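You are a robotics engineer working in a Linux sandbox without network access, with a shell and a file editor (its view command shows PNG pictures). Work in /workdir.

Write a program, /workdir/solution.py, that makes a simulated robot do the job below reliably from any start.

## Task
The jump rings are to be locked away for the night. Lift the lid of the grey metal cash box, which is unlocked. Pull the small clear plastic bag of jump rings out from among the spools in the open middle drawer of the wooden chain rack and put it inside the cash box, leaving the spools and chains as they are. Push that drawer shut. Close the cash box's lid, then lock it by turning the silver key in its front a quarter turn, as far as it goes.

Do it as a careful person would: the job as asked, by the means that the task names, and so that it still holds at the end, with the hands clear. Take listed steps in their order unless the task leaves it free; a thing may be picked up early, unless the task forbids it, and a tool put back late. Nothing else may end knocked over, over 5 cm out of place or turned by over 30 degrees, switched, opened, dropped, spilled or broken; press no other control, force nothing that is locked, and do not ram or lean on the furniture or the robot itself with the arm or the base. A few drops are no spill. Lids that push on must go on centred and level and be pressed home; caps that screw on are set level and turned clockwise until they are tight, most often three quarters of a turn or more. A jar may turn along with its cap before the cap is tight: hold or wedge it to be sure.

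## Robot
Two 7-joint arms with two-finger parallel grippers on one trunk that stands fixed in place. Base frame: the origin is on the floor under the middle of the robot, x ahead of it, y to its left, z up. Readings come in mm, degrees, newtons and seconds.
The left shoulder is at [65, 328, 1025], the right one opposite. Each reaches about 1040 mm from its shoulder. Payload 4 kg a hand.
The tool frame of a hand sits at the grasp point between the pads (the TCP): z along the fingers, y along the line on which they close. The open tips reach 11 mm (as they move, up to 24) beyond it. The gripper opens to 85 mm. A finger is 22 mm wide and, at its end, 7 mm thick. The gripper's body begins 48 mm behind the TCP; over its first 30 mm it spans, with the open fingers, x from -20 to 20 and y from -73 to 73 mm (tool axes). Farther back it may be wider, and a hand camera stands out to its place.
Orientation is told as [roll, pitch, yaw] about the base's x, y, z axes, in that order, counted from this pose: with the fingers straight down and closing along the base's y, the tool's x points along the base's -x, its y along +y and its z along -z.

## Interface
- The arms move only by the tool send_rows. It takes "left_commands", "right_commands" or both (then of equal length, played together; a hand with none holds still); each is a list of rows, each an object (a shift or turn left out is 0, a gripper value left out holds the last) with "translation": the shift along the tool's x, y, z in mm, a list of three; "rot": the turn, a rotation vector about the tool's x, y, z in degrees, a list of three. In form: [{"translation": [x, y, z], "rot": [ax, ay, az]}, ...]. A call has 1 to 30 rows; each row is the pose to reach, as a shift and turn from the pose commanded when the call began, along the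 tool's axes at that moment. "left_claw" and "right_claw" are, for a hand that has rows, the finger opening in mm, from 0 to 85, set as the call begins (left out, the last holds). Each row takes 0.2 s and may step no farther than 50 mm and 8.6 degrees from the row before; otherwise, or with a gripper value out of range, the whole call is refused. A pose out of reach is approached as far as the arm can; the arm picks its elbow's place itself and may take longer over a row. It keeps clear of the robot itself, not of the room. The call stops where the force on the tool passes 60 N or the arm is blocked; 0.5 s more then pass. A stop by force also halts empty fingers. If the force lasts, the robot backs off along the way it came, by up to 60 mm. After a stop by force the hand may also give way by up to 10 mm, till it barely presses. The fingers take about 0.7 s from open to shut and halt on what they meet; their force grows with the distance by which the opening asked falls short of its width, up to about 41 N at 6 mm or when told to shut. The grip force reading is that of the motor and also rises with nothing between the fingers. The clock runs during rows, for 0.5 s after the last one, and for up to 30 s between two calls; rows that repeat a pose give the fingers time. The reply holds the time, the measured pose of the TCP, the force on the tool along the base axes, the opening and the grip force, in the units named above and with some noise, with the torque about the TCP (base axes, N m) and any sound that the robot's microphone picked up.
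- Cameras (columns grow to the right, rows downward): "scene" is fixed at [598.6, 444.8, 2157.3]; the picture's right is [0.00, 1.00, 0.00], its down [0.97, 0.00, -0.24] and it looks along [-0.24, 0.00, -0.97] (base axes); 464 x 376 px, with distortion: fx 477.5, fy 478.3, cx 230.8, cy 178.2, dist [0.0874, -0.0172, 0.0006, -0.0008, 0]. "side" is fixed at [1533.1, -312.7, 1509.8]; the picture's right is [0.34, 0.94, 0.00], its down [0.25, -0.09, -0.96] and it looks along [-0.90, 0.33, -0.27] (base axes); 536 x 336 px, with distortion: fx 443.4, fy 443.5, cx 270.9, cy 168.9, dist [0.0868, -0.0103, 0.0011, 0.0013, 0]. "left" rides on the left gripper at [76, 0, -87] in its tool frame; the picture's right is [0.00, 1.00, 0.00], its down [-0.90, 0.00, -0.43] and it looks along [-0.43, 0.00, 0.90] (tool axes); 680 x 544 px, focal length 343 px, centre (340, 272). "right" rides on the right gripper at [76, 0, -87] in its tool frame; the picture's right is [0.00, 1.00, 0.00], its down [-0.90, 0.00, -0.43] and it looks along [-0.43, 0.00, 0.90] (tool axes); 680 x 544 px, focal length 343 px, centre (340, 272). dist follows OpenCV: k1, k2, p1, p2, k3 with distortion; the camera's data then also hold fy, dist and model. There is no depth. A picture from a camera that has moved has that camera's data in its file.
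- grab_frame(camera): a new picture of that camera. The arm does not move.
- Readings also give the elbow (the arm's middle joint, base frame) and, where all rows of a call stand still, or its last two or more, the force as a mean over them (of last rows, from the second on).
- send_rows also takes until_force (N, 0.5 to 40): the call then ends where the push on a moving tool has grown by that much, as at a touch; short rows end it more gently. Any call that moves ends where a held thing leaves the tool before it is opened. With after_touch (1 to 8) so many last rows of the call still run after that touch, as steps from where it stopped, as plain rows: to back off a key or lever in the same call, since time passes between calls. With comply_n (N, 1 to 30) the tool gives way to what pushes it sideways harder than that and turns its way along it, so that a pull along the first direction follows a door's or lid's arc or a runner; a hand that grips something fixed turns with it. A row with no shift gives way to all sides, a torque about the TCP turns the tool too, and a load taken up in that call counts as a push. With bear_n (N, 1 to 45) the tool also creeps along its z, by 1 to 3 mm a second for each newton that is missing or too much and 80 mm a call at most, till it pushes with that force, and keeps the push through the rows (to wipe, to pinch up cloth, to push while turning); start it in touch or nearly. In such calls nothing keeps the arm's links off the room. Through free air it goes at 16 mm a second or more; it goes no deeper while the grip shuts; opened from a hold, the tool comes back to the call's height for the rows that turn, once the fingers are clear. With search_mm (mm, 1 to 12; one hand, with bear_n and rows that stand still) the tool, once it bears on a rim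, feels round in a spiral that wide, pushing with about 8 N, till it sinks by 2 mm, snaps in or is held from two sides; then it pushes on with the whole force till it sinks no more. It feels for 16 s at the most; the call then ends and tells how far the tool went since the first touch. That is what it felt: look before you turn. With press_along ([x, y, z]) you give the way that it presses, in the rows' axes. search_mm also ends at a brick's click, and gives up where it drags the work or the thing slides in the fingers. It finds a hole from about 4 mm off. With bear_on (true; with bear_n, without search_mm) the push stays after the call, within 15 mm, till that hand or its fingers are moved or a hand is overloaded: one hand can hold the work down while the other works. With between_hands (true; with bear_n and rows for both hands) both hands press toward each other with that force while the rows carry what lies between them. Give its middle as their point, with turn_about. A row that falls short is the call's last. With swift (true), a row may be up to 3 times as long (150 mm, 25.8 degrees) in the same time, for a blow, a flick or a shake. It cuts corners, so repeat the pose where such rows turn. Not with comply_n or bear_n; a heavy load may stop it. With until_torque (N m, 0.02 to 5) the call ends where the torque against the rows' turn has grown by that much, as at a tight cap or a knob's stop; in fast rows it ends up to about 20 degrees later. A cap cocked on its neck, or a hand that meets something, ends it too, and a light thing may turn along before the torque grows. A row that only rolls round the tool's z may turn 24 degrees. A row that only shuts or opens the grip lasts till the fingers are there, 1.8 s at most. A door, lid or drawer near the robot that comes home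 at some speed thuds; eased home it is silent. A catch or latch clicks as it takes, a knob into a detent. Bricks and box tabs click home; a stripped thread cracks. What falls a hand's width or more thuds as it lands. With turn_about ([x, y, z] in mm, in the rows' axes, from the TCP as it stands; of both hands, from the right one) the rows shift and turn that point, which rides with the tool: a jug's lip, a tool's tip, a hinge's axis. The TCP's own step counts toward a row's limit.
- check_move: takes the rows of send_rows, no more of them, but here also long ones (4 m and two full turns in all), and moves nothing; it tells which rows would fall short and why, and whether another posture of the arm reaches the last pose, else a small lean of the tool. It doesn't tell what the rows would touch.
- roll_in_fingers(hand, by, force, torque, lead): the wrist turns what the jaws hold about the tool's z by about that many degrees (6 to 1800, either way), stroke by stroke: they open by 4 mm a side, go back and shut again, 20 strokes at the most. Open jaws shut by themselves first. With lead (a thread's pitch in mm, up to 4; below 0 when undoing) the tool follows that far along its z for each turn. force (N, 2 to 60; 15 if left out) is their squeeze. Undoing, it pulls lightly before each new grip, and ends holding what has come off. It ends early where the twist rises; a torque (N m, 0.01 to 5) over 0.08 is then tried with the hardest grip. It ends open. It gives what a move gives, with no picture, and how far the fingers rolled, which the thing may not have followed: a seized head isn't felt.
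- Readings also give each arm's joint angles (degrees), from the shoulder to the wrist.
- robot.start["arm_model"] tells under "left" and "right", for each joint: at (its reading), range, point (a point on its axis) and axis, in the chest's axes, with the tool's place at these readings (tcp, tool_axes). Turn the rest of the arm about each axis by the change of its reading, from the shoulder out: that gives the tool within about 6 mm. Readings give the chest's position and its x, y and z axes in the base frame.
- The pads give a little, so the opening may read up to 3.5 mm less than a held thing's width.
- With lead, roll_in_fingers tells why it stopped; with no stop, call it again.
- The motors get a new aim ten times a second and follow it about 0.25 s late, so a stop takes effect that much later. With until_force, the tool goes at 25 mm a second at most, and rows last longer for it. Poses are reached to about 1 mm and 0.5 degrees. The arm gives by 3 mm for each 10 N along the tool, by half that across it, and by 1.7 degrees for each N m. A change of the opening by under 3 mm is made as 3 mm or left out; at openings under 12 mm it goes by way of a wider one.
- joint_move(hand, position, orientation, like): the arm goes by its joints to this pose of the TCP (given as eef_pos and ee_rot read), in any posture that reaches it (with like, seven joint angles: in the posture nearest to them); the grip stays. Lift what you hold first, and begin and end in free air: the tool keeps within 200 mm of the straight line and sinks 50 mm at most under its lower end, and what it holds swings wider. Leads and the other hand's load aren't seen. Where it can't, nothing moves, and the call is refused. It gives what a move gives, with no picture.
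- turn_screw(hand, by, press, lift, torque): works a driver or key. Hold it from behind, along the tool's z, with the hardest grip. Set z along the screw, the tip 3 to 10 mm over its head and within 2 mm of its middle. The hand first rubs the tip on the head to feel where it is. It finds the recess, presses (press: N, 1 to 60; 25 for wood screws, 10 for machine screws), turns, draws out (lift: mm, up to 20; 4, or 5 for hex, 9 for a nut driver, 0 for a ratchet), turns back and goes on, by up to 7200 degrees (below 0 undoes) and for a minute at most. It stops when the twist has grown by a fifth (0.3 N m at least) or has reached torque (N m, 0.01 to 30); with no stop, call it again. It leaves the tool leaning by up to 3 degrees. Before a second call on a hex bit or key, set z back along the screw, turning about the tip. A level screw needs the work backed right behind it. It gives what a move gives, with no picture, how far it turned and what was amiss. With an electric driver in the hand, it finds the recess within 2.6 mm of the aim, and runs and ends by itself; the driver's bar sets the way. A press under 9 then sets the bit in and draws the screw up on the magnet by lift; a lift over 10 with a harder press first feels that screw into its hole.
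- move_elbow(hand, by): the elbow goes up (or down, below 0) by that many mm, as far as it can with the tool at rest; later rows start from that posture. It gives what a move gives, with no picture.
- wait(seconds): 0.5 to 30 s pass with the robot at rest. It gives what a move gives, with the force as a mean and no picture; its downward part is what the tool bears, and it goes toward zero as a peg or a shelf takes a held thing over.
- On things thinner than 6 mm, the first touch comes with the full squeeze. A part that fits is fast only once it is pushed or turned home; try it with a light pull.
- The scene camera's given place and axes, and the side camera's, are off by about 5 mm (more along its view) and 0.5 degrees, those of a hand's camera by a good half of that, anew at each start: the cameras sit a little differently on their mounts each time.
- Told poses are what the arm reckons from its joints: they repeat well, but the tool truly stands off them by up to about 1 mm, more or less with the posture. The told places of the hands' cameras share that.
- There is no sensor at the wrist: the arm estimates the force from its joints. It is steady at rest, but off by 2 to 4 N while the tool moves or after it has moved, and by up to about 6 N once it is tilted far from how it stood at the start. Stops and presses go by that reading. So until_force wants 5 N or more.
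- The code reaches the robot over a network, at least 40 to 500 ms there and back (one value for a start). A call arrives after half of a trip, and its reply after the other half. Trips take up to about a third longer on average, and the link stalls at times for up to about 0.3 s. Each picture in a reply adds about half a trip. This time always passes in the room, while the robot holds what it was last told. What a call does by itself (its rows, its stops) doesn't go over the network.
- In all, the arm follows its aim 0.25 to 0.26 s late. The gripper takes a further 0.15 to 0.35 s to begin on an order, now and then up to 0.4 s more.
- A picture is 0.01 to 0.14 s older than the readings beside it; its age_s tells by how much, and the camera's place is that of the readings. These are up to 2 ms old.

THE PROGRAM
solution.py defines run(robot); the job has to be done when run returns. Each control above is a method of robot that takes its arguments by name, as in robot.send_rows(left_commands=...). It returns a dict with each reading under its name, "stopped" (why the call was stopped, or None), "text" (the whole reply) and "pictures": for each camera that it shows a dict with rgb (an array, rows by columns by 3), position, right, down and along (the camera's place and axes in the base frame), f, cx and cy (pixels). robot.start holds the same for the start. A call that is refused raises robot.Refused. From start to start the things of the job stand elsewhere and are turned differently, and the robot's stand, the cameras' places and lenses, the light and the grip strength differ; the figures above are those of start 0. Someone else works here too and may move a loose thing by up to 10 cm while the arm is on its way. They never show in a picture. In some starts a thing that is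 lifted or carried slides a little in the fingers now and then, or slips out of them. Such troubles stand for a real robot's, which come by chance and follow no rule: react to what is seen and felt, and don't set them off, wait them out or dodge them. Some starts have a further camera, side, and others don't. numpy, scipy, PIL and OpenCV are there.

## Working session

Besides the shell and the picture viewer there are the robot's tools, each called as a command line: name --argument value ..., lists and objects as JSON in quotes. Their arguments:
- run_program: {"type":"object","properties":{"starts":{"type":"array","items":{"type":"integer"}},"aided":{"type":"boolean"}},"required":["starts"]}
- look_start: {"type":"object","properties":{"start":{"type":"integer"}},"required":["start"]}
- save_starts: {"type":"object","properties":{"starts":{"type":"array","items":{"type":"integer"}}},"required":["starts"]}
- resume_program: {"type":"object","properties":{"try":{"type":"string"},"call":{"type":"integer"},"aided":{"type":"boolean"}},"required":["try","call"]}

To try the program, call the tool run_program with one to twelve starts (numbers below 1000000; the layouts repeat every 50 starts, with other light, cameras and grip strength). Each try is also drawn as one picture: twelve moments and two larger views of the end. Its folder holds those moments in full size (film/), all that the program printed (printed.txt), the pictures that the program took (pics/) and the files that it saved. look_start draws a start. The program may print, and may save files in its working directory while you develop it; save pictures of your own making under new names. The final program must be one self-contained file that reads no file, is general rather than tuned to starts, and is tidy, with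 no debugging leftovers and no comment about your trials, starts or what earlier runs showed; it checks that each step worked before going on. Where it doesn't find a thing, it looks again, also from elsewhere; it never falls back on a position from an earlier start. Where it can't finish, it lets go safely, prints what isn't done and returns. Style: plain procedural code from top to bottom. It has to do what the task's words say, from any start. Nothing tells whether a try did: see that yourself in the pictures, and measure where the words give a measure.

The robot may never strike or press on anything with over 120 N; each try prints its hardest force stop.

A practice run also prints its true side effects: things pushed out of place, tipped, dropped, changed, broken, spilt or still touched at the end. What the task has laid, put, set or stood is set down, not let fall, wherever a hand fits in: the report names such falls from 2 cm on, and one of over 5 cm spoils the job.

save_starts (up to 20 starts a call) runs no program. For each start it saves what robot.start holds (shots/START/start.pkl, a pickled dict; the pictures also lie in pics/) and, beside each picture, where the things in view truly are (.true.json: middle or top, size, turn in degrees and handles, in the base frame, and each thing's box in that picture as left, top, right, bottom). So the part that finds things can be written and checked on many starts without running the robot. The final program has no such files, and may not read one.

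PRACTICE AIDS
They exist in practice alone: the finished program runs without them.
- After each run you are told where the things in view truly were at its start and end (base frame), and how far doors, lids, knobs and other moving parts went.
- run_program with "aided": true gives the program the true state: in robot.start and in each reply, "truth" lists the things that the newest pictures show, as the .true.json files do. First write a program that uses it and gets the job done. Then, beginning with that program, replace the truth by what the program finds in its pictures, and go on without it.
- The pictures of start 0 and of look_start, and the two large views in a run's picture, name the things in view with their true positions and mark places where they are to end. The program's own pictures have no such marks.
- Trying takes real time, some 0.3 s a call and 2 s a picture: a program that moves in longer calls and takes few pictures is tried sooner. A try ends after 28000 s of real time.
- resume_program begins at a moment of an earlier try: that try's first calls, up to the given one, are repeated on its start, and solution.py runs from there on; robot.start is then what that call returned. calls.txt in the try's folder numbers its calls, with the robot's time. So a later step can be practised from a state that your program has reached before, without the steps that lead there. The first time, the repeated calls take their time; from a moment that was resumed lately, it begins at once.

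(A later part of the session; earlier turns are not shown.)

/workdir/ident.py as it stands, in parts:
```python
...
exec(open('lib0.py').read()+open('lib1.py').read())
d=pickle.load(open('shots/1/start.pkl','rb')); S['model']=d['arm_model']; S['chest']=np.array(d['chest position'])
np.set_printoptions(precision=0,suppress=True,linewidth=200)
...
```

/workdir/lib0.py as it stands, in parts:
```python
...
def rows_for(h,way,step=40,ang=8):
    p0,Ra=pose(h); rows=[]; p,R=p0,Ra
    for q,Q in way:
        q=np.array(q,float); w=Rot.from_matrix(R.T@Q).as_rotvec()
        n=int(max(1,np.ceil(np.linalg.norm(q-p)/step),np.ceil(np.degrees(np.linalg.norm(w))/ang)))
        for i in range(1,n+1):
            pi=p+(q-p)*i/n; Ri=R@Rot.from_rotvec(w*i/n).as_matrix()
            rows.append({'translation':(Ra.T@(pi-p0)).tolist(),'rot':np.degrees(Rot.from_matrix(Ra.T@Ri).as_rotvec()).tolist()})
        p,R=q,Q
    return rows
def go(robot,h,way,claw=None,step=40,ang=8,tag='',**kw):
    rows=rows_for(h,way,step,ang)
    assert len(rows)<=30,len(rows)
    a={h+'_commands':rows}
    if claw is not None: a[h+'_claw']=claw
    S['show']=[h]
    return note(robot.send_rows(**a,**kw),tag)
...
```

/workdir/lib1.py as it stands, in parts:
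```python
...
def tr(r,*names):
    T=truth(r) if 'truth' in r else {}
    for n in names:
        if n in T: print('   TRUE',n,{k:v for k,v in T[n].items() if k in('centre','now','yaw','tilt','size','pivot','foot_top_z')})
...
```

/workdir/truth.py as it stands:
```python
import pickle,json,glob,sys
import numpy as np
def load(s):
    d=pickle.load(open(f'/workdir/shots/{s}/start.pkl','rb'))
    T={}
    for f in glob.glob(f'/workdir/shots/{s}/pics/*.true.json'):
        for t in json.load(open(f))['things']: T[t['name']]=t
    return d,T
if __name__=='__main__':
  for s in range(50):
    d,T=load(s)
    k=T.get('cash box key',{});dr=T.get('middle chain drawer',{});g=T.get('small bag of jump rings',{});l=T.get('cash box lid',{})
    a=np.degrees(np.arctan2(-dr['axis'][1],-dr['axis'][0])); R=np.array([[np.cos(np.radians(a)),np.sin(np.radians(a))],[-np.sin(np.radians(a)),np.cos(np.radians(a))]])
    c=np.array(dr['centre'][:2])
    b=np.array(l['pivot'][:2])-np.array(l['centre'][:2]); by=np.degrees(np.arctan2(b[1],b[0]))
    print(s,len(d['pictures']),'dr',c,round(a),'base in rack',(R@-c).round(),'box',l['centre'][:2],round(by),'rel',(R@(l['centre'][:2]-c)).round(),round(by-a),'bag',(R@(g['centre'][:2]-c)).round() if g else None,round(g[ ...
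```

View /workdir/v/a.png

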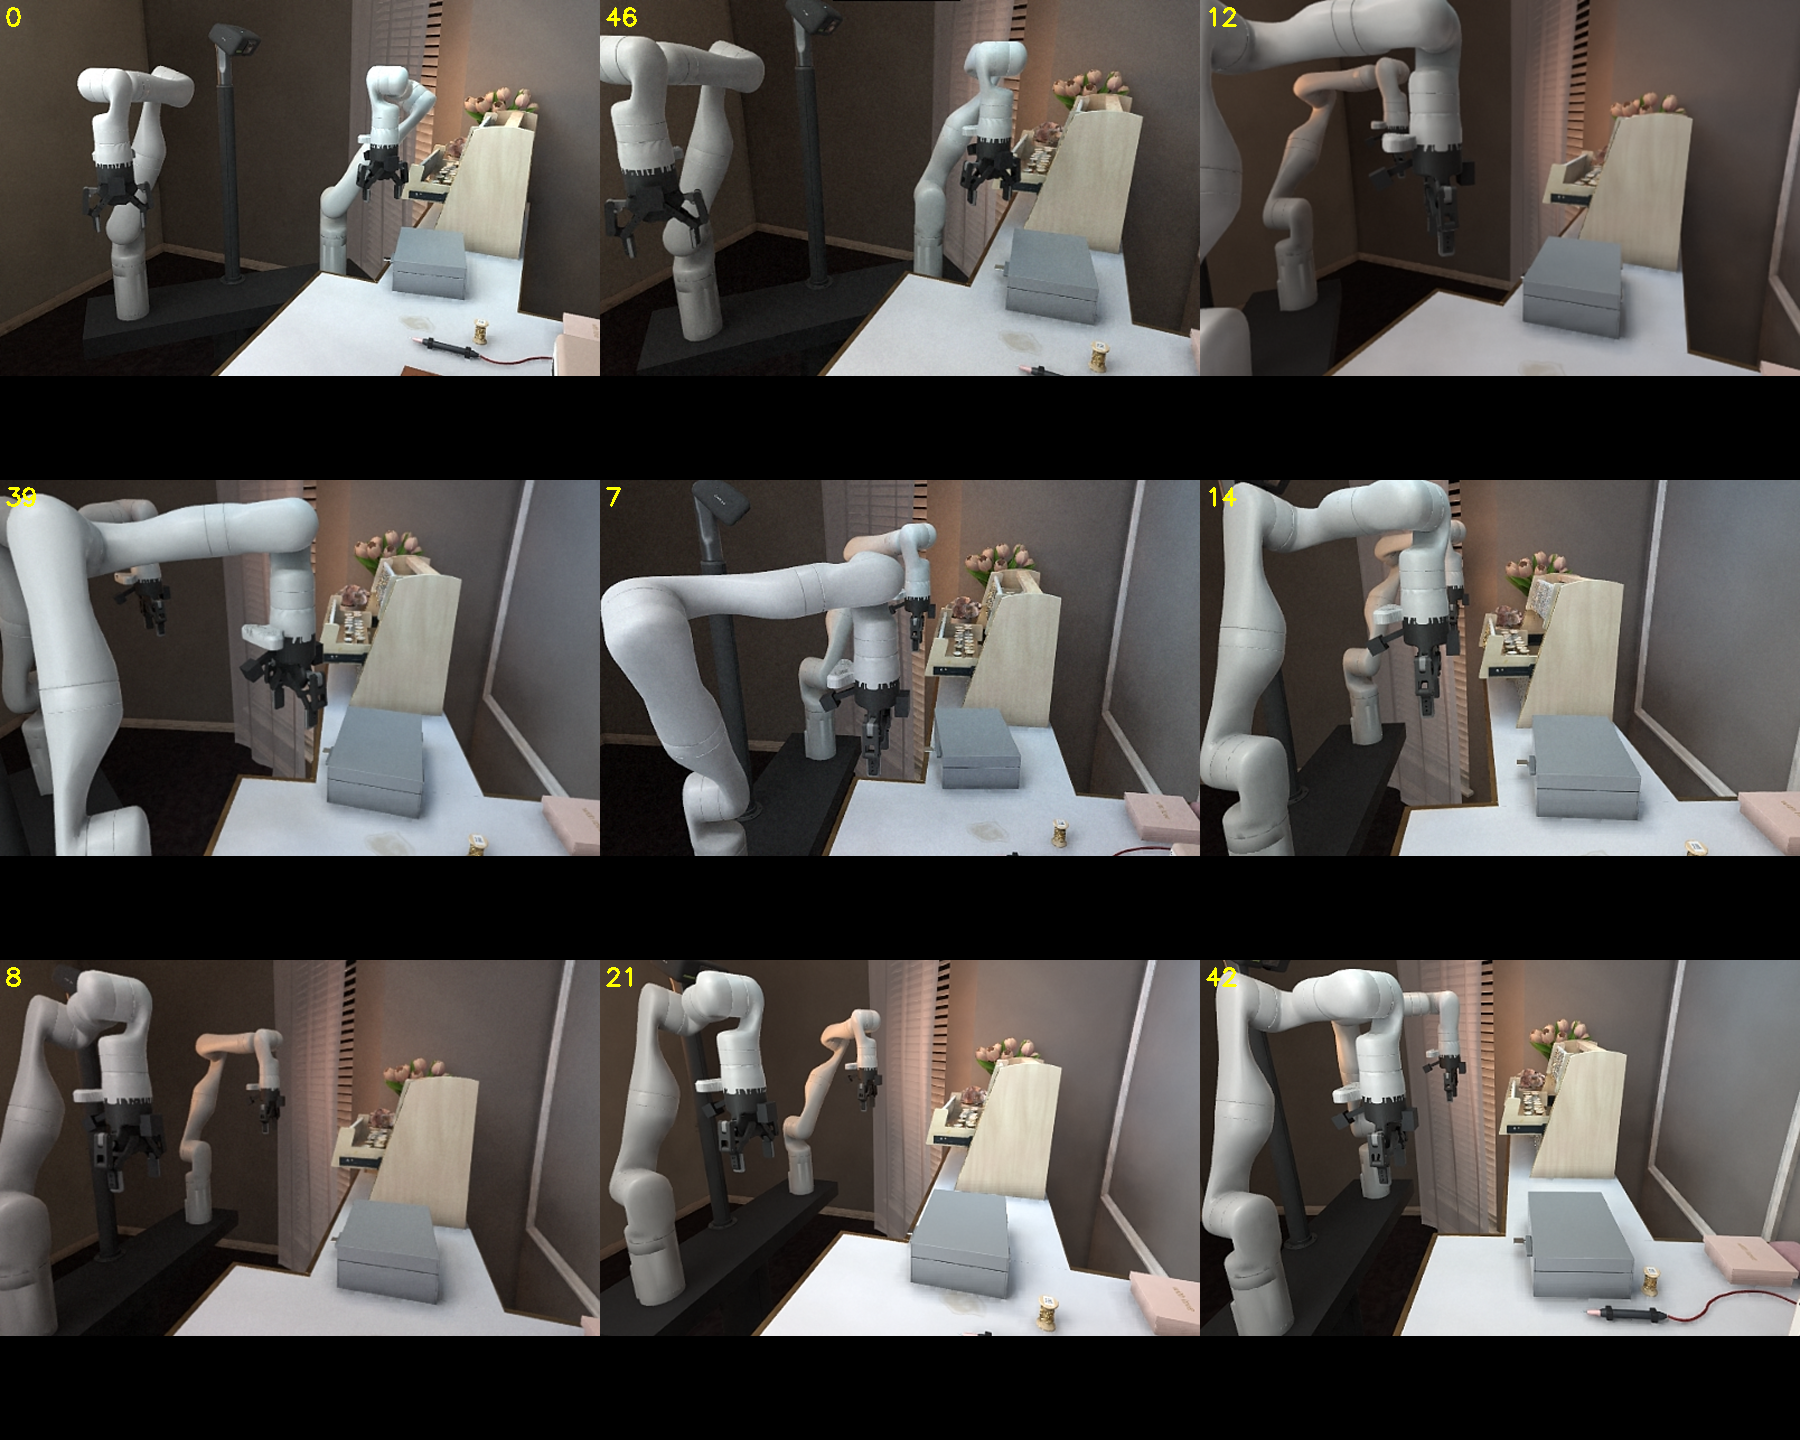

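```bash
mkdir -p /workdir/src; cd /workdir; python - <<'E'
import pickle,numpy as np
np.set_printoptions(precision=1,suppress=True,linewidth=200)
d=pickle.load(open('shots/1/start.pkl','rb'))
for h in ('left','right'):
    m=d['arm_model'][h]
    for k,v in m.items(): print(h,k,v)
from truth import load
Q={'left':set(),'right':set()}
for s in range(50):
    d,T=load(s)
    print(s,np.round(d['left_joint angles']).astype(int),np.round(d['right_joint angles']).astype(int),d['left_eef_pos'],d['left_ee_rot'],d['right_eef_pos'],d['right_ee_rot']) if s%4==0 or s in(46,39,7) else 0
E
grep -n "e[1-8]\|BOX\|heard\|left the" runs/006_start1/printed.txt | cut -c1-170 | head -50
```

```text
left at [-62.51, 36.81, -111.62, 89.9, 34.84, 102.78, 134.91]
left range [[-175.0, 175.0], [-126.0, 126.0], [-175.0, 175.0], [2.0, 145.0], [-175.0, 175.0], [-117.0, 117.0], [-175.0, 175.0]]
left point [[60.0, 330.0, -128.4], [55.2, 332.5, 0.0], [107.8, 447.2, 168.4], [161.7, 555.9, 340.4], [301.0, 409.0, 390.3], [373.9, 335.8, 413.8], [373.9, 335.6, 246.3]]
left axis [[0.0, 0.0, -1.0], [-0.8871, 0.4616, 0.0], [0.2766, 0.5315, 0.8007], [0.6704, 0.4902, -0.557], [0.689, -0.6899, 0.222], [0.7076, 0.7066, 0.0001], [0.0007, -0.0006, -1.0]]
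left slides [False, False, False, False, False, False, False]
left tcp [374.0, 335.5, 104.3]
left tool_axes [[-1.0, -0.001, -0.0007], [-0.0009, 1.0, -0.0006], [0.0007, -0.0006, -1.0]]
right at [104.59, -28.01, 69.89, 92.85, 26.38, 96.71, 146.21]
right range [[-175.0, 175.0], [-126.0, 126.0], [-175.0, 175.0], [2.0, 145.0], [-175.0, 175.0], [-117.0, 117.0], [-175.0, 175.0]]
right point [[60.0, -330.0, -128.4], [65.2, -328.6, 0.0], [96.3, -422.6, 185.7], [117.7, -513.7, 374.3], [286.3, -394.0, 401.6], [373.6, -335.4, 414.0], [373.6, -335.2, 246.5]]
right axis [[0.0, 0.0, 1.0], [-0.9678, -0.2519, 0.0], [-0.1183, 0.4544, -0.8829], [-0.5416, 0.7157, 0.4409], [-0.8254, -0.5523, -0.1173], [-0.5561, 0.8311, -0.0003], [-0.0006, 0.0, 1.0]]
right slides [False, False, False, False, False, False, False]
right tcp [373.7, -335.2, 104.5]
right tool_axes [[-1.0, 0.0001, -0.0006], [0.0001, 1.0, 0.0], [0.0006, 0.0, -1.0]]
0 [112 -37  64  93  34 103 135] [  80   21  111   93  -20   95 -149] [373.5, 335.5, 1129.5] [0.0, 0.0, 0.0] [373.5, -335.3, 1129.4] [0.0, 0.0, 0.0]
4 [-107  -15  -83   90  -15   92 -156] [-108  -18  -80   90  -18   93 -153] [373.4, 335.3, 1129.3] [0.0, 0.0, 0.0] [373.0, -335.2, 1129.0] [0.1, 0.1, 0.0]
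7 [113 -38  63  93  34 104 133] [104 -28  70  93  26  96 147] [373.6, 335.5, 1129.4] [0.0, 0.0, 0.0] [373.8, -335.4, 1129.3] [0.0, 0.0, 0.0]
8 [-74  18 -96  90  18  92 159] [-108  -18  -80   90  -18   93 -152] [373.1, 335.6, 1129.4] [0.1, 0.1, 0.0] [374.1, -335.1, 1129.3] [-0.1, -0.1, 0.1]
12 [ -65   33 -109   90   32  100  139] [-108  -17  -81   90  -17   93 -154] [373.5, 335.6, 1129.1] [0.0, 0.0, 0.0] [373.6, -335.3, 1128.7] [-0.1, 0.0, 0.1]
16 [-108  -20  -78   90  -19   94 -151] [ 81  -7  74  93   7  89 173] [374.0, 335.5, 1130.4] [-0.1, -0.2, -0.1] [373.8, -335.5, 1129.4] [-0.1, -0.1, 0.0]
20 [-110  -22  -77   90  -21   95 -148] [-108  -18  -80   90  -18   93 -153] [373.7, 335.2, 1129.7] [0.0, 0.0, 0.0] [373.6, -335.5, 1129.5] [0.1, 0.0, -0.1]
24 [113 -38  63  93  34 104 134] [105 -28  70  93  26  97 146] [373.2, 335.4, 1129.4] [0.1, 0.1, 0.1] [373.6, -335.5, 1129.0] [0.0, 0.0, 0.0]
28 [ -63   37 -112   90   35  103  135] [105 -28  70  93  26  97 146] [373.5, 336.0, 1129.2] [0.0, 0.0, 0.1] [373.5, -335.1, 1129.3] [0.0, 0.0, 0.1]
32 [108 -32  67  93  30  99 141] [-108  -19  -79   90  -18   94 -152] [374.0, 335.6, 1129.1] [0.0, -0.1, 0.1] [373.7, -335.9, 1129.2] [0.0, 0.0, -0.1]
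36 [ -65   33 -109   90   32  100  139] [-108  -17  -81   90  -17   93 -154] [373.6, 335.4, 1129.3] [0.0, 0.0, 0.0] [373.6, -335.3, 1129.0] [0.0, 0.0, 0.1]
39 [-110  -22  -76   90  -21   95 -148] [-109  -21  -77   90  -21   95 -149] [373.9, 335.3, 1129.7] [0.0, -0.1, 0.0] [373.7, -335.1, 1129.5] [0.0, -0.1, 0.1]
40 [-108  -20  -78   90  -19   94 -150] [ 81  -7  74  93   7  89 173] [373.4, 334.8, 1129.4] [0.0, 0.0, -0.2] [373.6, -335.4, 1129.3] [0.0, 0.0, 0.0]
44 [106 -30  69  93  28  98 144] [-108  -18  -80   90  -18   93 -153] [373.8, 335.6, 1129.2] [0.0, 0.0, 0.1] [373.5, -336.3, 1129.3] [-0.1, -0.1, -0.1]
46 [-73  22 -99  90  22  93 154] [  80   21  111   93  -20   95 -149] [372.9, 335.5, 1129.4] [-0.3, 0.0, 0.5] [373.8, -334.9, 1129.3] [0.1, 0.0, 0.1]
48 [113 -38  63  93  34 104 134] [105 -28  70  93  26  97 146] [373.2, 335.2, 1128.8] [0.1, 0.1, 0.0] [373.7, -335.6, 1129.1] [0.0, 0.0, 0.1]
1:   BOX [510. -84. 940.] 7.1 lid -0.0 key 90.0
11:   BOX [512. -85. 940.] 7.5 lid 60.3 key 90.0
13:   BOX [512. -85. 940.] 7.5 lid 105.0 key 90.0
26: left t 63.5 [524.9, 57.2, 1223.3] [-0.2, 38.3, 172.0] F [-1.2, -1.1, 0.0] T [0.28, -0.05, 0.1] w 0.0 18.1 q [22.7, 8.9, -23.4, 77.2, 28.3, 64.9, -42.2] stopped in row
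27:    ['heard: thud', 'stopped in row 10 (left hand): the held thing left the tool; the commanded pose is now the measured one']
41:    ['heard: click', "stopped in row 10 (left hand): the force on the tool changed by as much as was asked; the commanded pose now lies on the row's line, as far along
44:   BOX [512. -85. 940.] 7.5 lid 105.0 key 90.0
49:   BOX [512. -85. 940.] 7.5 lid 105.0 key 90.0
51:   BOX [512. -85. 940.] 7.5 lid 59.5 key 90.0
53:   BOX [512. -85. 940.] 7.8 lid 50.7 key 90.0
55:   BOX [502. -81. 940.] 4.4 lid 58.2 key 90.0
57:   BOX [502. -81. 940.] 4.4 lid 28.6 key 90.0
59:   BOX [505. -82. 940.] 5.4 lid 3.1 key 90.0
60: right t 121.8 [487.8, -148.4, 1041.8] [-49.5, 0.2, 97.5] F [-4.0, 0.6, -2.3] T [0.05, -0.19, -0.09] w 49.3 1.1 q [113.5, 34.1, 110.6, 130.9, -78.0, 26.3, -33.9] stopp
61:    ['stopped in row 5 (right hand): the held thing left the tool; the commanded pose is now the measured one']
62:   BOX [491. -83. 940.] 2.4 lid 5.2 key 90.0
64:    ['heard: thud']
67:   BOX [492. -83. 940.] 2.4 lid -0.0 key 90.0
69:   BOX [492. -83. 940.] 2.7 lid -0.0 key 42.8
71:   BOX [492. -83. 940.] 2.7 lid -0.0 key 42.8
75:   BOX [492. -83. 940.] 2.7 lid -0.0 key 42.1
77:   BOX [492. -82. 940.] 2.4 lid -0.0 key 12.3
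79:   BOX [493. -83. 940.] 2.4 lid -0.0 key -0.0
82:   BOX [493. -83. 940.] 2.4 lid -0.0 key -0.0
```

```bash
cd /workdir; cat > src/a_base.py <<'E'
"""Lock the bag of jump rings away in the cash box.

Lengths are in mm and angles in degrees. A pose is a pair (position, rotation matrix).
Box frame: on the table under the key, x into the box, y to the left.
Rack frame: on the table under the open drawer, x into the rack, y to the left.
"""
import itertools

import cv2
import numpy as np
from scipy.spatial.transform import Rotation

HANDS = ('left', 'right')
DOWN = np.diag([-1.0, 1.0, -1.0])
TABLE = 940.0
PARK = np.array([0.0, -48.0, 0.0, 108.0, 0.0, 68.0, 0.0])

HINGE = np.array([169.0, 0.0, 54.0])
LID_OPEN = 105.0
LIP_Y = -60.0
LIP_EDGE = (-9.0, 57.0)
RIM_EDGE = (4.0, 55.0)
KEY_HEAD = np.array([-23.0, 0.0, 30.0])
DRAWER_TRAVEL = 125.0
BAG_WIDTH, BAG_HEIGHT = 42.0, 63.0

world = {}


class GiveUp(Exception):
    """A step can't be finished."""


# ---------------------------------------------------------------- geometry

def turn(axis, degrees):
    return Rotation.from_rotvec(np.radians(degrees) * np.eye(3)['xyz'.index(axis)]).as_matrix()


def aim(heading, tilt, roll=0.0):
    """Tool axes that point down, tilted forward along the heading, with the camera on top at roll 0."""
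    return turn('z', heading) @ turn('y', -tilt) @ turn('z', 180) @ DOWN @ turn('z', roll)


def tip_length(opening):
    """How far the finger tips reach beyond the TCP."""
    return 24 + 57.15 * (np.sqrt(1 - (opening / 114.3 - 0.103) ** 2) - 0.9947)


def frame(place):
    """The pose of a thing that stands on the table at (x, y, yaw)."""
    return np.array([place[0], place[1], TABLE]), turn('z', place[2])


def placed(place, poses):
    """Poses in a thing's frame, told in the base frame."""
    origin, axes = frame(place)
    return [(origin + axes @ np.asarray(p, float), axes @ R) for p, R in poses]


def subdivide(start, poses, step, swing):
    """Poses along the way, at most a step and a swing apart."""
    out = []
    for (p, R), (q, Q) in zip([start] + poses, poses):
        spin = Rotation.from_matrix(R.T @ Q).as_rotvec()
        n = int(np.ceil(max(1, np.linalg.norm(q - p) / step, np.degrees(np.linalg.norm(spin)) / swing)))
        out += [(p + (q - p) * k, R @ Rotation.from_rotvec(spin * k).as_matrix()) for k in np.arange(1, n + 1) / n]
    return out

E
cat > src/b_arm.py <<'E'

# ---------------------------------------------------------------- the arms

def tool_pose(hand):
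    reading = world['reading']
    R = Rotation.from_euler('xyz', reading[hand + '_ee_rot'], degrees=True).as_matrix() @ DOWN
    return np.array(reading[hand + '_eef_pos'], float), R


def joints(hand):
    return np.array(world['reading'][hand + '_joint angles'], float)


def opening(hand):
    return world['reading'][hand + '_width']


def forward(hand, q):
    """Joint points, joint axes, TCP and tool axes for a stack of postures."""
    model = world['model'][hand]
    R = np.tile(np.eye(3), (len(q), 1, 1))
    shift = np.tile(np.array(world['reading']['chest position'], float), (len(q), 1))
    points, axes = [], []
    for i, (point, axis) in enumerate(zip(np.array(model['point']), np.array(model['axis']))):
        points.append(R @ point + shift)
        axes.append(R @ axis)
        R = R @ Rotation.from_rotvec(np.outer(np.radians(q[:, i] - model['at'][i]), axis)).as_matrix()
        shift = points[-1] - R @ point
    return np.stack(points, 1), np.stack(axes, 1), R @ model['tcp'] + shift, R @ np.array(model['tool_axes']).T


def solve(hand, q, pose, rounds):
    """Move a stack of postures to a pose with the least joint motion; also gives how far each falls short."""
    low, high = np.array(world['model'][hand]['range']).T
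    for _ in range(rounds):
        points, axes, p, R = forward(hand, q)
        error = np.hstack([pose[0] - p, 300 * Rotation.from_matrix(pose[1] @ R.transpose(0, 2, 1)).as_rotvec()])
        J = np.concatenate([np.cross(axes, p[:, None] - points), 300 * axes], 2)
        step = (J @ np.linalg.solve(J.transpose(0, 2, 1) @ J + 25 * np.eye(6), error[..., None]))[..., 0]
        step /= np.maximum(1, np.abs(step).max(1, keepdims=True) / 0.4)
        q = np.clip(q + np.degrees(step), low, high)
    return q, np.linalg.norm(error, axis=1)


def arm_balls(hand, q, fingers):
    """Balls (centres, radii) that cover the arm from above the shoulder on."""
    points, _, p, R = forward(hand, q)
    shoulder, elbow, wrist = points[:, 1], points[:, 3], points[:, 5]
    links = [shoulder + (elbow - shoulder) * k for k in (0.35, 0.55, 0.8, 1)]
    links += [elbow + (wrist - elbow) * k for k in (0.25, 0.5, 0.75, 1)]
    tool = [(0, 0, -260, 50), (0, 0, -210, 46), (0, 0, -160, 46), (0, 0, -110, 42),
            (80, 0, -97, 28), (58, 0, -185, 32), (-50, 0, -125, 22)]
    if fingers:
        tool += [(0, 45, -55, 32), (0, -45, -55, 32), (0, 30, -5, 25), (0, -30, -5, 25), (0, 0, 40, 40)]
    tool = np.array(tool, float)
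    centres = np.concatenate([np.stack(links, 1), p[:, None] + tool[:, :3] @ R.transpose(0, 2, 1)], 1)
    return centres, np.r_[np.full(len(links), 55.0), tool[:, 3]]


def blocks(with_lid):
    """What the arms must keep off, as (pose, low corner, high corner)."""
    base = (np.zeros(3), np.eye(3))
    out = [(base, (-2000, -2000, 0), (2000, 2000, TABLE)), (base, (-70, -45, 0), (60, 45, 1620)),
           (base, (-70, -75, 1480), (110, 75, 1620))]
    if 'rack' in world:
        rack, shut = frame(world['rack']), DRAWER_TRAVEL - world['rack'][3]
        out += [(rack, (75, -205, 0), (330, 205, 250)), (rack, (100, -205, 250), (330, 205, 395)),
                (rack, (10, -205, 0), (75, 205, 110)), (rack, (shut - 60, -187, 105), (110, 187, 170)),
                (rack, (shut - 45, -187, 170), (shut - 12, 187, 240)),
                (rack, (30, 205, 0), (330, 480, 480)), (rack, (-2000, 480, 0), (330, 2000, 2000)),
                (rack, (380, -2000, 0), (2000, 2000, 2000))]
    if 'box' in world:
        box = frame(world['box'])
        out += [(box, (0, -125, 0), (4, 125, 54)), (box, (165, -125, 0), (169, 125, 54)),
                (box, (0, -125, 0), (169, -121, 54)), (box, (0, 121, 0), (169, 125, 54))]
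        if with_lid:
            hinge, = placed(world['box'], [(HINGE, turn('y', world['box'][3]))])
            out.append((hinge, (-178, -125, 0), (0, 125, 29)))
    return out


def clearance(hand, q, fingers=False, with_lid=True):
    """The least distance from the arm to the room and to the other arm, for each posture."""
    centres, radii = arm_balls(hand, q, fingers)
    other = HANDS[hand == 'left']
    others, other_radii = arm_balls(other, joints(other)[None], True)
    gaps = [(np.linalg.norm(centres[:, :, None] - others[0], axis=3) - other_radii).min(2) - 25]
    for (origin, axes), low, high in blocks(with_lid):
        local = (centres - origin) @ axes
        gaps.append(np.linalg.norm(local - np.clip(local, low, high), axis=2))
    return (np.min(gaps, 0) - radii).min(1)


def rate(hand, path, with_lid):
    """The best posture in which to begin a path, and its cost."""
    low, high = np.array(world['model'][hand]['range']).T
    shoulder = forward(hand, joints(hand)[None])[0][0, 1]
    dx, dy, _ = path[0][0] - 200 * path[0][1][:, 2] - shoulder
    inward = np.degrees(np.arctan2(dy, dx)) * (1 if hand == 'right' else -1)
    seeds = np.random.default_rng(0).uniform((-60, -20, -70, 50, -70, -20, -100), (60, 60, 70, 120, 70, 100, 100), (32, 7))
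    first, short = solve(hand, seeds + [np.clip(inward, -90, 90), 0, 0, 0, 0, 0, 0], path[0], 22)
    track = [first]
    for pose in subdivide(path[0], path[1:], 45, 14):
        q, miss = solve(hand, track[-1], pose, 3)
        track.append(q)
        short = np.maximum(short, miss)
    track = np.array(track)
    room = clearance(hand, track.reshape(-1, 7), with_lid=with_lid).reshape(track.shape[:2]).min(0)
    slack = np.minimum(track - low, high - track).min(0)
    wanted = np.array([40, 30, 40, 20, 40, 20, 40])
    cost = 50 * short + (np.maximum(0, 1 - slack / wanted) ** 2).sum(1) * 60
    cost += np.maximum(0, 35 - room) ** 2 / 15 + 300 * (room < 2)
    cost += np.abs(track[..., [2, 4]]).max(0).sum(1) / 20 + np.abs(np.diff(track, axis=0)).max((0, 2)) / 3
    return first[cost.argmin()], cost.min()


def plan(path_of, options, hands=HANDS, with_lid=True):
    """Choose the hand, option and posture that suit a path best. Options are (extra cost, arguments)."""
    best = (250, None)
    for extra, option in sorted(options, key=lambda o: o[0]):
        for hand in hands:
            if extra < best[0]:
                q, cost = rate(hand, path_of(*option), with_lid)
                if cost + extra < best[0]:
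                    best = (cost + extra, (hand, option, q))
    if best[1] is None:
        raise GiveUp('it is out of reach')
    return best[1]


def travel(hand, goal):
    """Go through free air to a posture, by the clearest of a few routes."""
    start = joints(hand)
    middle = (start + goal) / 2
    routes = [[start, middle - [0, lean, 0, bend, 0, 0, 0], goal] for lean, bend in
              ((0, 0), (12, 0), (25, 0), (25, -20), (12, 20), (40, 0))] + [[start, PARK, goal]]
    scores = []
    for rank, route in enumerate(routes):
        line = np.concatenate([np.linspace(a, b, 10) for a, b in zip(route, route[1:])])
        room = clearance(hand, line, fingers=True)
        scores.append(min(room.min(), 45) + np.minimum(room, 45).mean() - rank / 2)
    route = routes[int(np.argmax(scores))]
    if route is routes[0]:
        route = [start, goal]
    for a, b in zip(route, route[1:]):
        if np.abs(b - a).max() > 1 and not joint_leg(hand, a, b, 3):
            return False
    return True


def joint_leg(hand, a, b, splits):
    """One straight move in joint space, in halves where the robot refuses it whole."""
    robot = world['robot']
    _, _, p, R = forward(hand, b[None])
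    angles = Rotation.from_matrix(R[0] @ DOWN).as_euler('xyz', degrees=True)
    try:
        world['reading'] = robot.joint_move(hand=hand, position=p[0].tolist(), orientation=angles.tolist(),
                                            like=b.tolist())
    except robot.Refused:
        if not splits:
            raise GiveUp('the arm finds no way')
        return joint_leg(hand, a, (a + b) / 2, splits - 1) and joint_leg(hand, (a + b) / 2, b, splits - 1)
    return not world['reading']['stopped']


def move(hand, poses, claw=None, step=35.0, swing=7.0, **limits):
    """Follow poses in straight lines; tells whether the hand got to the last one without a stop."""
    way = subdivide(tool_pose(hand), poses, step, swing)
    for first in range(0, len(way), 30):
        p, R = tool_pose(hand)
        rows = [{'translation': (R.T @ (q - p)).tolist(),
                 'rot': Rotation.from_matrix(R.T @ Q).as_rotvec(degrees=True).tolist()}
                for q, Q in way[first:first + 30]]
        order = {hand + '_commands': rows, **limits}
        if claw is not None and not first:
            order[hand + '_claw'] = claw
        world['reading'] = world['robot'].send_rows(**order)
        if world['reading']['stopped']:
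            return False
    return np.linalg.norm(tool_pose(hand)[0] - poses[-1][0]) < 6


def grip(hand, claw):
    move(hand, [tool_pose(hand)], claw)
    return opening(hand)

E
```

```text
(no output)
```

```bash
cd /workdir; python - <<'E'
from truth import load
d,T=load(1); print(list(T))
E
cat > src/d_paths.py <<'E'

# ---------------------------------------------------------------- paths of the hand

def view_path(place, target, distance, heading, tilt):
    """A pose from which the hand's camera has a thing's point in the clear part of its picture."""
    R = aim(heading, tilt)
    camera = np.array(target) - distance * aim(heading, tilt - 14)[:, 2]
    return placed(place, [(camera - R @ (76, 0, -87), R)])


def lid_pose(angle, slant, edge, depth, gap):
    """The lower pad against an edge of the lid, its tip a depth beyond; slant is the tool's tilt to the lid."""
    R = aim(0, slant - angle, 90)
    contact = HINGE + turn('y', angle) @ (np.array([edge[0], LIP_Y, edge[1]]) - HINGE)
    upward = turn('y', angle - slant)[:, 0]
    return contact + upward * gap / 2 - R[:, 2] * (tip_length(gap) - depth), R


def lift_path(last_tilt):
    """Hover, stand before the lip, slip a finger under it, raise the lid past its balance and draw back."""
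    path = [lid_pose(0, 50, (-50, 150), 8, 50), lid_pose(0, 50, (-28, 62), 8, 50),
            lid_pose(0, 50, (-20, 53.5), 8, 50), lid_pose(0, 50, (-8.5, 53.5), 8, 50)]
    path += [lid_pose(a, a + np.interp(a, (20, 90), (50, last_tilt)), (-8.5, 57), 8.5, 50) for a in range(0, 91, 3)]
    return placed(world['box'], path + [(path[-1][0] + (-110, 0, 15), path[-1][1])])


def pinch_path(tilt, ahead, depth, roll):
    """Hover, stand over the bag, lower the pads round its top edge, draw it out and lift it clear."""
    heading = world['bag'][3]
    R = aim(heading, tilt, roll)
    corner = world['bag'][:3] + turn('z', heading) @ (ahead, 0, -depth)
    tcp = corner + 11 * R[:, 0] - 24 * R[:, 2]
    drawn = aim(heading, tilt + 9 * (tilt > 45), roll)
    back = turn('z', heading)[:, 0] * (-25 if tilt < 45 else -70)
    return [(tcp + back + (0, 0, 90), drawn), (tcp + back / 5 + (0, 0, depth + 14), R), (tcp, R),
            (tcp + 24 * (R - drawn)[:, 2] + (0, 0, 56), drawn), (tcp + back + (0, 0, 125), drawn)]


def lay_path(heading, lean, tilt, spot):
    """Hover, bring the leaning bag down till it all but meets the box's floor, and draw back."""
    R = turn('z', heading) @ turn('x', lean) @ aim(0, tilt)
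    corners = world['held'] @ R.T
    tcp = np.array([*(spot - corners.mean(0)[:2]), 4.5 - corners[:, 2].min()])
    away = -R[:, 2] * (1, 1, 0.4)
    return placed(world['box'], [(tcp - 50 * R[:, 2] + (0, 0, 125), R), (tcp + (0, 0, 25), R), (tcp, R),
                                 (tcp + 28 * away, R), (tcp + 28 * away + (0, 0, 125), R)])


def push_path(side, heading, tilt):
    """Hover, stand before a cheek of the drawer, push it nearly and then fully home, and draw back."""
    R = aim(heading, tilt, 90)
    shut = DRAWER_TRAVEL - world['rack'][3]
    stops = ((shut - 50, 45), (shut - 20, 0), (DRAWER_TRAVEL - 22, 0), (DRAWER_TRAVEL + 8, 0), (20, 50))
    return placed(world['rack'], [(np.array([x - 50, side * 177, 195 + z]) - 24 * R[:, 2], R) for x, z in stops])


def lower_paths(slant):
    """The stages of closing the lid: it is pinched at its front wall, then handed over to the lower finger."""
    rest = 59
    stages = [[lid_pose(LID_OPEN, slant, (-25, 55), -90, 16)],
              [lid_pose(LID_OPEN, slant, RIM_EDGE, -28, 16)],
              [lid_pose(LID_OPEN, slant, RIM_EDGE, 15, 16)],
              [lid_pose(a, slant, RIM_EDGE, 15, 16) for a in np.linspace(LID_OPEN, 65, 15)],
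              [lid_pose(rest, s, RIM_EDGE, 29, 44) for s in range(145, 99, -5)]
              + [lid_pose(rest - 4, 100, RIM_EDGE, 8, 44)]
              + [lid_pose(a, np.interp(a, (30, rest - 4), (82, 100)), RIM_EDGE, 8, 44) for a in range(rest - 8, 26, -4)],
              [lid_pose(24, 74, LIP_EDGE, 7.5, 44)] + [lid_pose(a, a + 50, LIP_EDGE, 7.5, 44) for a in range(22, -2, -1)],
              [lid_pose(0, 50, (-28, 54), 7.5, 44), lid_pose(0, 50, (-50, 150), 7.5, 44)]]
    return [placed(world['box'], stage) for stage in stages]


def key_pose(angle, back=0.0):
    """The pads on either side of the key's head, the hand swung about the key by an angle."""
    R = turn('x', angle) @ aim(0, 30)
    return placed(world['box'], [(KEY_HEAD - R[:, 2] * (18 + back), R)])[0]


def key_path():
    return [key_pose(0, 130), key_pose(0), key_pose(48), key_pose(48, 30), key_pose(-45, 30), key_pose(-45),
            key_pose(5), key_pose(5, 130)]


VIEWS = [(abs(heading) / 6 + abs(tilt - 45) / 3, (heading, tilt))
         for heading in (0, -25, 25, -50, 50) for tilt in (30, 45, 60)]
LIFTS = [(0, (50,)), (4, (62,)), (10, (72,))]
PINCHES = [(0, (30, -10, 15, 0)), (8, (40, -5, 13, 0)), (40, (50, 10, 10, 0)), (80, (58, 18, 8, 8))]
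LAYS = [(abs(heading) / 15 + tilt / 10, (heading, lean, tilt, spot))
        for heading in (0, -30, 30, -60, 60) for lean in (-45, 45) for tilt in (5, 30)
        for spot in ((95, 0), (95, 45), (95, -45))]
PUSHES = [(abs(heading) / 2 + (70 - tilt) / 4 + 4 * (side > 0), (side, heading, tilt))
          for side in (-1, 1) for heading in (0, -20, 20) for tilt in (70, 50, 30)]
LOWERS = [(0, (155,)), (3, (163,)), (8, (170,)), (8, (148,))]

E
cat > simplan.py <<'E'
import sys,time,pickle
exec(''.join(open('src/'+f).read() for f in ('a_base.py','b_arm.py','d_paths.py')))
from truth import load
np.set_printoptions(precision=0,suppress=True,linewidth=220)
class Fake:
    class Refused(Exception): pass
    def setq(s,h,q):
        r=world['reading']; _,_,p,R=forward(h,q[None]); r[h+'_joint angles']=q; r[h+'_eef_pos']=p[0]; r[h+'_ee_rot']=Rotation.from_matrix(R[0]@DOWN).as_euler('xyz',degrees=True); r['stopped']=None; return r
    def joint_move(s,hand,position,orientation,like):
        line=np.linspace(joints(hand),np.array(like),20); s.room=min(s.room,clearance(hand,line,True).min()); s.n+=1
        return s.setq(hand,np.array(like))
F=Fake()
def follow(h,path):
    q=joints(h)[None]; tr=[]; sh=0
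    for pose in subdivide(tool_pose(h),path,30,8):
        q,m=solve(h,q,pose,3); tr.append(q[0]); sh=max(sh,m[0])
    F.setq(h,q[0]); return np.array(tr),sh
def do(name,f,opts,hands=HANDS,with_lid=True):
    t=time.process_time()
    try: h,o,q=plan(f,opts,hands,with_lid)
    except GiveUp: print('   ',name,'FAIL'); return None,None
    c=rate(h,f(*o),with_lid)[1]
    oth=HANDS[h=='left']; F.room=999; F.n=0
    travel(oth,PARK); travel(h,q); tr,sh=follow(h,f(*o))
    room=clearance(h,tr,with_lid=with_lid).min()
    if VERB or c>45 or F.room<15 or room<15: print('   %-6s %-5s %-28s cost %3.0f trav %3.0f (%d) room %3.0f short %.1f'%(name,h,o,c,F.room,F.n,room,sh),tr.min(0),tr.max(0),'%.1fs'%(time.process_time()-t))
    return h,o
def setup(s):
    d,T=load(s); world.clear(); world.update(robot=F,reading=dict(d),model=d['arm_model'])
    dr=T['middle chain drawer']; l=T['cash box lid']; a=np.degrees(np.arctan2(-dr['axis'][1],-dr['axis'][0]))
    world['rack']=np.array([*dr['centre'][:2],a,125.]); by=np.degrees(np.arctan2(-l['axis'][0],l['axis'][1]))
    world['box']=np.array([*(np.array(l['pivot'])-turn('z',by)@HINGE)[:2],by,0.])
    o,A=frame(world['rack']); world['bag']=np.r_[o+A@(39,41,203),a+31]
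if __name__=='__main__':
  VERB=sys.argv[1]=='v'
  for s in map(int,sys.argv[2:]) if sys.argv[2:] else range(50):
    setup(s); print(s,world['rack'],world['box'])
    for h in HANDS:
        follow(h,[(tool_pose(h)[0]+(-70,0,70),tool_pose(h)[1])]); F.room=999; F.n=0
        joint_leg(h,joints(h),PARK,0)
        if VERB or F.room<20: print('    park',h,round(F.room),tool_pose(h)[0])
    h,_=do('lift',lift_path,LIFTS,with_lid=False) 
    world['box'][3]=105
    do('vbox',lambda *o:view_path(world['box'],(90,0,60),340,*o),VIEWS,(h,))
    h,o=do('pinch',pinch_path,PINCHES)
    if h:
        p,R=pinch_path(*o)[2]; b=world['bag']
        world['held']=(b[:3]+np.array([[x,0,z] for x in(-21,21) for z in (0,-63)])@turn('z',b[3]).T-p)@R
        do('vrack',lambda *o:view_path(world['rack'],(30,0,200),300,*o),VIEWS,(h,))
        do('lay',lay_path,LAYS,(h,))
    do('push',push_path,PUSHES); world['rack'][3]=0
    do('lower',lambda s:sum(lower_paths(s),[]),LOWERS,with_lid=False); world['box'][3]=0
    do('key',key_path,[(0,())])
E
time python simplan.py v 1 46 12 47 22
```

```text
['cash box lid', 'small bag of jump rings', 'middle chain drawer', 'cash box key', 'gold paperclip chain', 'green enamel chain', 'rainbow enamel chain', 'gold figaro chain', 'red enamel chain', 'gold rolo chain', 'blue enamel chain', 'green bead chain', 'gold wheat chain', 'right looped gold chain', 'left looped gold chain', 'turquoise bead chain']
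1 [521. 359.  -0. 125.] [510. -83.   7.   0.]
    park left 79 [ 263.  328. 1273.]
    park right 128 [ 263. -329. 1273.]
   lift   right (50,)                        cost  20 trav  29 (1) room  53 short 0.0 [-118.  -29. -111.   77.  -39.   -1.  -84.] [-50. -16. -62. 128. -24.  43. -75.] 0.8sTraceback (most recent call last):
  File "/workdir/simplan.py", line 44, in <module>
    do('vbox',lambda *o:view_path(world['box'],(90,0,60),340,*o),VIEWS,(h,))
    ~~^^^^^^^^^^^^^^^^^^^^^^^^^^^^^^^^^^^^^^^^^^^^^^^^^^^^^^^^^^^^^^^^^^^^^^
  File "/workdir/simplan.py", line 20, in do
    try: h,o,q=plan(f,opts,hands,with_lid)
               ~~~~^^^^^^^^^^^^^^^^^^^^^^^
  File "<string>", line 192, in plan
  File "<string>", line 182, in rate
    return umr_maximum(a, axis, None, out, keepdims, initial, where)
ValueError: zero-size array to reduction operation maximum which has no identity

real	0m1.576s
user	0m1.297s
sys	0m0.147s
```

```bash
cd /workdir; sed -i 's/np.abs(np.diff(track, axis=0)).max((0, 2)) \/ 3/np.abs(np.diff(track, axis=0)).max((0, 2), initial=0) \/ 3/' src/b_arm.py; time python simplan.py v 1 46 12 47 22
```

```text
1 [521. 359.  -0. 125.] [510. -83.   7.   0.]
    park left 79 [ 263.  328. 1273.]
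    park right 128 [ 263. -329. 1273.]
   lift   right (50,)                        cost  20 trav  29 (1) room  53 short 0.0 [-118.  -29. -111.   77.  -39.   -1.  -84.] [-50. -16. -62. 128. -24.  43. -75.] 0.8s
   vbox   right (0, 45)                      cost   2 trav  67 (1) room  88 short 0.0 [ 48.  -6.  -4. 105.  38.  53. -62.] [ 48.  -6.  -4. 105.  38.  53. -62.] 0.0s
   pinch  left  (30, -10, 15, 0)             cost   9 trav   7 (3) room  26 short 0.0 [  5.   4.   2.  65.  16.  62. -38.] [  6.   6.   3.  88.  18.  84. -33.] 0.2s
   vrack  left  (0, 45)                      cost   0 trav  34 (2) room 164 short 0.0 [  1. -25.   6.  97.  -1.  62.   6.] [  1. -25.   6.  97.  -1.  62.   6.] 0.0s
   lay    left  (30, -45, 5, (95, -45))      cost   4 trav  45 (2) room  50 short 0.0 [ 17.  18. -22.  82.  -1.  12. -75.] [ 22.  30. -18.  98.   3.  37. -74.] 1.5s
   push   left  (-1, 0, 30)                  cost   6 trav   7 (2) room  29 short 0.0 [23. -9. -6. 80. 11. 59. 53.] [ 29.  12.   2. 100.  17.  71.  66.] 0.8s
   lower  right (155,)                       cost  43 trav  43 (2) room  29 short 0.2 [  49.   13.   42.   75.  -19.  -51. -109.] [149.  30. 130. 133.  -2.  46. -88.] 1.5s
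   key    right ()                           cost 237 trav  11 (2) room  12 short 0.5 [-57.  -6. -82.  90.   7.  -3. -78.] [ 43.  41. -32. 130.  65.  94. -34.] 0.2s
46 [ 79. 658.  45. 125.] [436. 362.  52.   0.]
    park left 78 [ 264.  329. 1273.]
    park right 55 [ 264. -329. 1273.]
   lift   left  (50,)                        cost   6 trav  29 (2) room  89 short 0.0 [ 11.   5. -10.  87.  47.  61. -36.] [ 34.  14.   4. 118.  61.  79.  16.] 0.5s
   vbox   left  (0, 45)                      cost   2 trav  78 (1) room 105 short 0.0 [  48.   -5.    1.  104.   45.   89. -102.] [  48.   -5.    1.  104.   45.   89. -102.] 0.0s
   pinch  left  (30, -10, 15, 0)             cost   9 trav   7 (2) room  26 short 0.0 [-97. -14.  -0.  82. -12.  60.  21.] [-96. -12.   1. 105. -11.  83.  24.] 0.2s
   vrack  left  (0, 45)                      cost   2 trav  34 (1) room  78 short 0.0 [-42. -42.  42.  90.  -0.  87.  40.] [-42. -42.  42.  90.  -0.  87.  40.] 0.0s
   lay    left  (-60, 45, 5, (95, -45))      cost   5 trav  39 (2) room  44 short 0.0 [ 22.  19.  -1.  78.  45.  70. -35.] [ 25.  27.   1.  99.  48.  92. -18.] 1.8s
   push   left  (-1, 0, 30)                  cost   6 trav   3 (2) room  29 short 0.0 [-50. -45.   7. 106.  -3.  61. 100.] [-48. -21.   9. 116.  -0.  88. 102.] 0.8s
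   lower  left  (155,)                       cost   9 trav  43 (2) room  90 short 0.0 [ 10.   6.  -4.  79.  39.  53. -57.] [ 39.  23.   9. 124.  95.  83.  20.] 1.5s
    key FAIL
12 [905.  98. -45. 125.] [ 602. -218.  -38.    0.]
    park left 79 [ 263.  329. 1273.]
    park right 62 [ 263. -329. 1273.]
   lift   right (50,)                        cost   9 trav  29 (1) room  89 short 0.0 [   9.   12.  -11.   71. -133.  -69.  -27.] [  31.   22.   -5.  111. -113.  -56.   24.] 0.5s
   vbox   right (0, 45)                      cost   2 trav  48 (1) room 113 short 0.0 [ 42.  16.  -2.  80.  46.  80. -89.] [ 42.  16.  -2.  80.  46.  80. -89.] 0.0s
    pinch FAIL
   push   left  (-1, 20, 50)                 cost  67 trav   3 (2) room   6 short 0.0 [21. 20. -2. 32. -1. 29. 85.] [30. 49.  2. 76.  2. 49. 92.] 1.1s
   lower  right (170,)                       cost  20 trav  40 (2) room  74 short 0.0 [   5.   12.  -18.   79. -136.  -96.  -67.] [ 29.  38.  -1. 117. -64. -51.  19.] 1.4s
   key    right ()                           cost 136 trav  28 (1) room  12 short 0.1 [ 43.  10.  24.  45.  14. -27. -93.] [ 66.  59.  43. 137.  25. 104. -49.] 0.2s
47 [721. 259.  -0. 125.] [ 751. -143.    1.    0.]
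    park left 50 [ 263.  329. 1273.]
    park right 128 [ 263. -329. 1273.]
   lift   right (62,)                        cost   9 trav  29 (1) room  89 short 0.0 [  14.   19.    7.   44.   10.    8. -121.] [  30.   44.   21.   97.   17.   32. -107.] 0.7s
   vbox   right (0, 45)                      cost   1 trav  81 (1) room 164 short 0.0 [ 27.  17.   3.  79.  23.  44. -35.] [ 27.  17.   3.  79.  23.  44. -35.] 0.0s
   pinch  left  (40, -5, 13, 0)              cost  30 trav  12 (3) room  18 short 0.0 [ 18.  31.   7.  26.  23.  64. -50.] [ 20.  35.   8.  56.  25.  89. -39.] 0.2s
   vrack  left  (0, 45)                      cost   1 trav  31 (2) room 177 short 0.0 [ 12.   3.   0.  77.  10.  56. -14.] [ 12.   3.   0.  77.  10.  56. -14.] 0.0s
   lay    left  (30, -45, 30, (95, 0))       cost   5 trav  42 (2) room  33 short 0.0 [ 39.  45.  15.  40.  -1.  22. -80.] [ 41.  55.  17.  57.   0.  43. -77.] 1.9s
   push   left  (-1, 20, 50)                 cost  63 trav   3 (2) room   6 short 0.0 [34. 21.  1. 42. 42. 62. 10.] [47. 44.  2. 76. 49. 69. 29.] 1.3s
   lower  right (163,)                       cost  28 trav  41 (2) room  90 short 0.4 [  12.   18.    0.   25.  -13.  -48. -126.] [  45.   54.   51.   99.   22.   60. -103.] 1.7s
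   key    right ()                           cost  63 trav  28 (2) room  12 short 0.0 [ 27.  39.  53.  57. -99.  58.   4.] [ 65.  75.  93.  93. -34.  76.  47.] 0.2s
22 [521. 259.  -0. 125.] [ 522. -205.   -2.    0.]
    park left 53 [ 263.  329. 1273.]
    park right 128 [ 263. -329. 1273.]
   lift   right (50,)                        cost  34 trav  29 (1) room  89 short 0.0 [126. -52.  48.  85. -98. -90. -14.] [142. -45.  70. 137. -81. -82.  31.] 0.7s
   vbox   right (0, 45)                      cost   2 trav  78 (1) room 131 short 0.0 [ 35. -13.  -3. 110.  35.  51. -55.] [ 35. -13.  -3. 110.  35.  51. -55.] 0.0s
   pinch  left  (30, -10, 15, 0)             cost  10 trav   7 (3) room  26 short 0.0 [ 21.   7.   3.  62.  22.  67. -54.] [ 23.   9.   4.  85.  23.  90. -47.] 0.2s
   vrack  left  (0, 45)                      cost   1 trav  34 (2) room 144 short 0.0 [ -2. -23. -14.  96.   4.  63. -13.] [ -2. -23. -14.  96.   4.  63. -13.] 0.0s
   lay    left  (30, -45, 5, (95, -45))      cost   4 trav  45 (2) room  47 short 0.0 [ 34.  31. -13.  60.  -7.  22. -69.] [ 36.  41. -10.  76.  -6.  45. -65.] 1.5s
   push   left  (-1, 0, 30)                  cost   6 trav   7 (2) room  29 short 0.0 [36.  0. -2. 71. 15. 64. 36.] [49. 19.  4. 91. 24. 76. 54.] 0.8s
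   lower  right (148,)                       cost  66 trav  45 (2) room  21 short 0.0 [  45.   52.  122.   67. -137.   80.  -59.] [ 78.  81. 148. 138. -77.  99. -18.] 1.5s
    key FAIL
real	0m26.447s
user	0m24.647s
sys	0m0.357s
```

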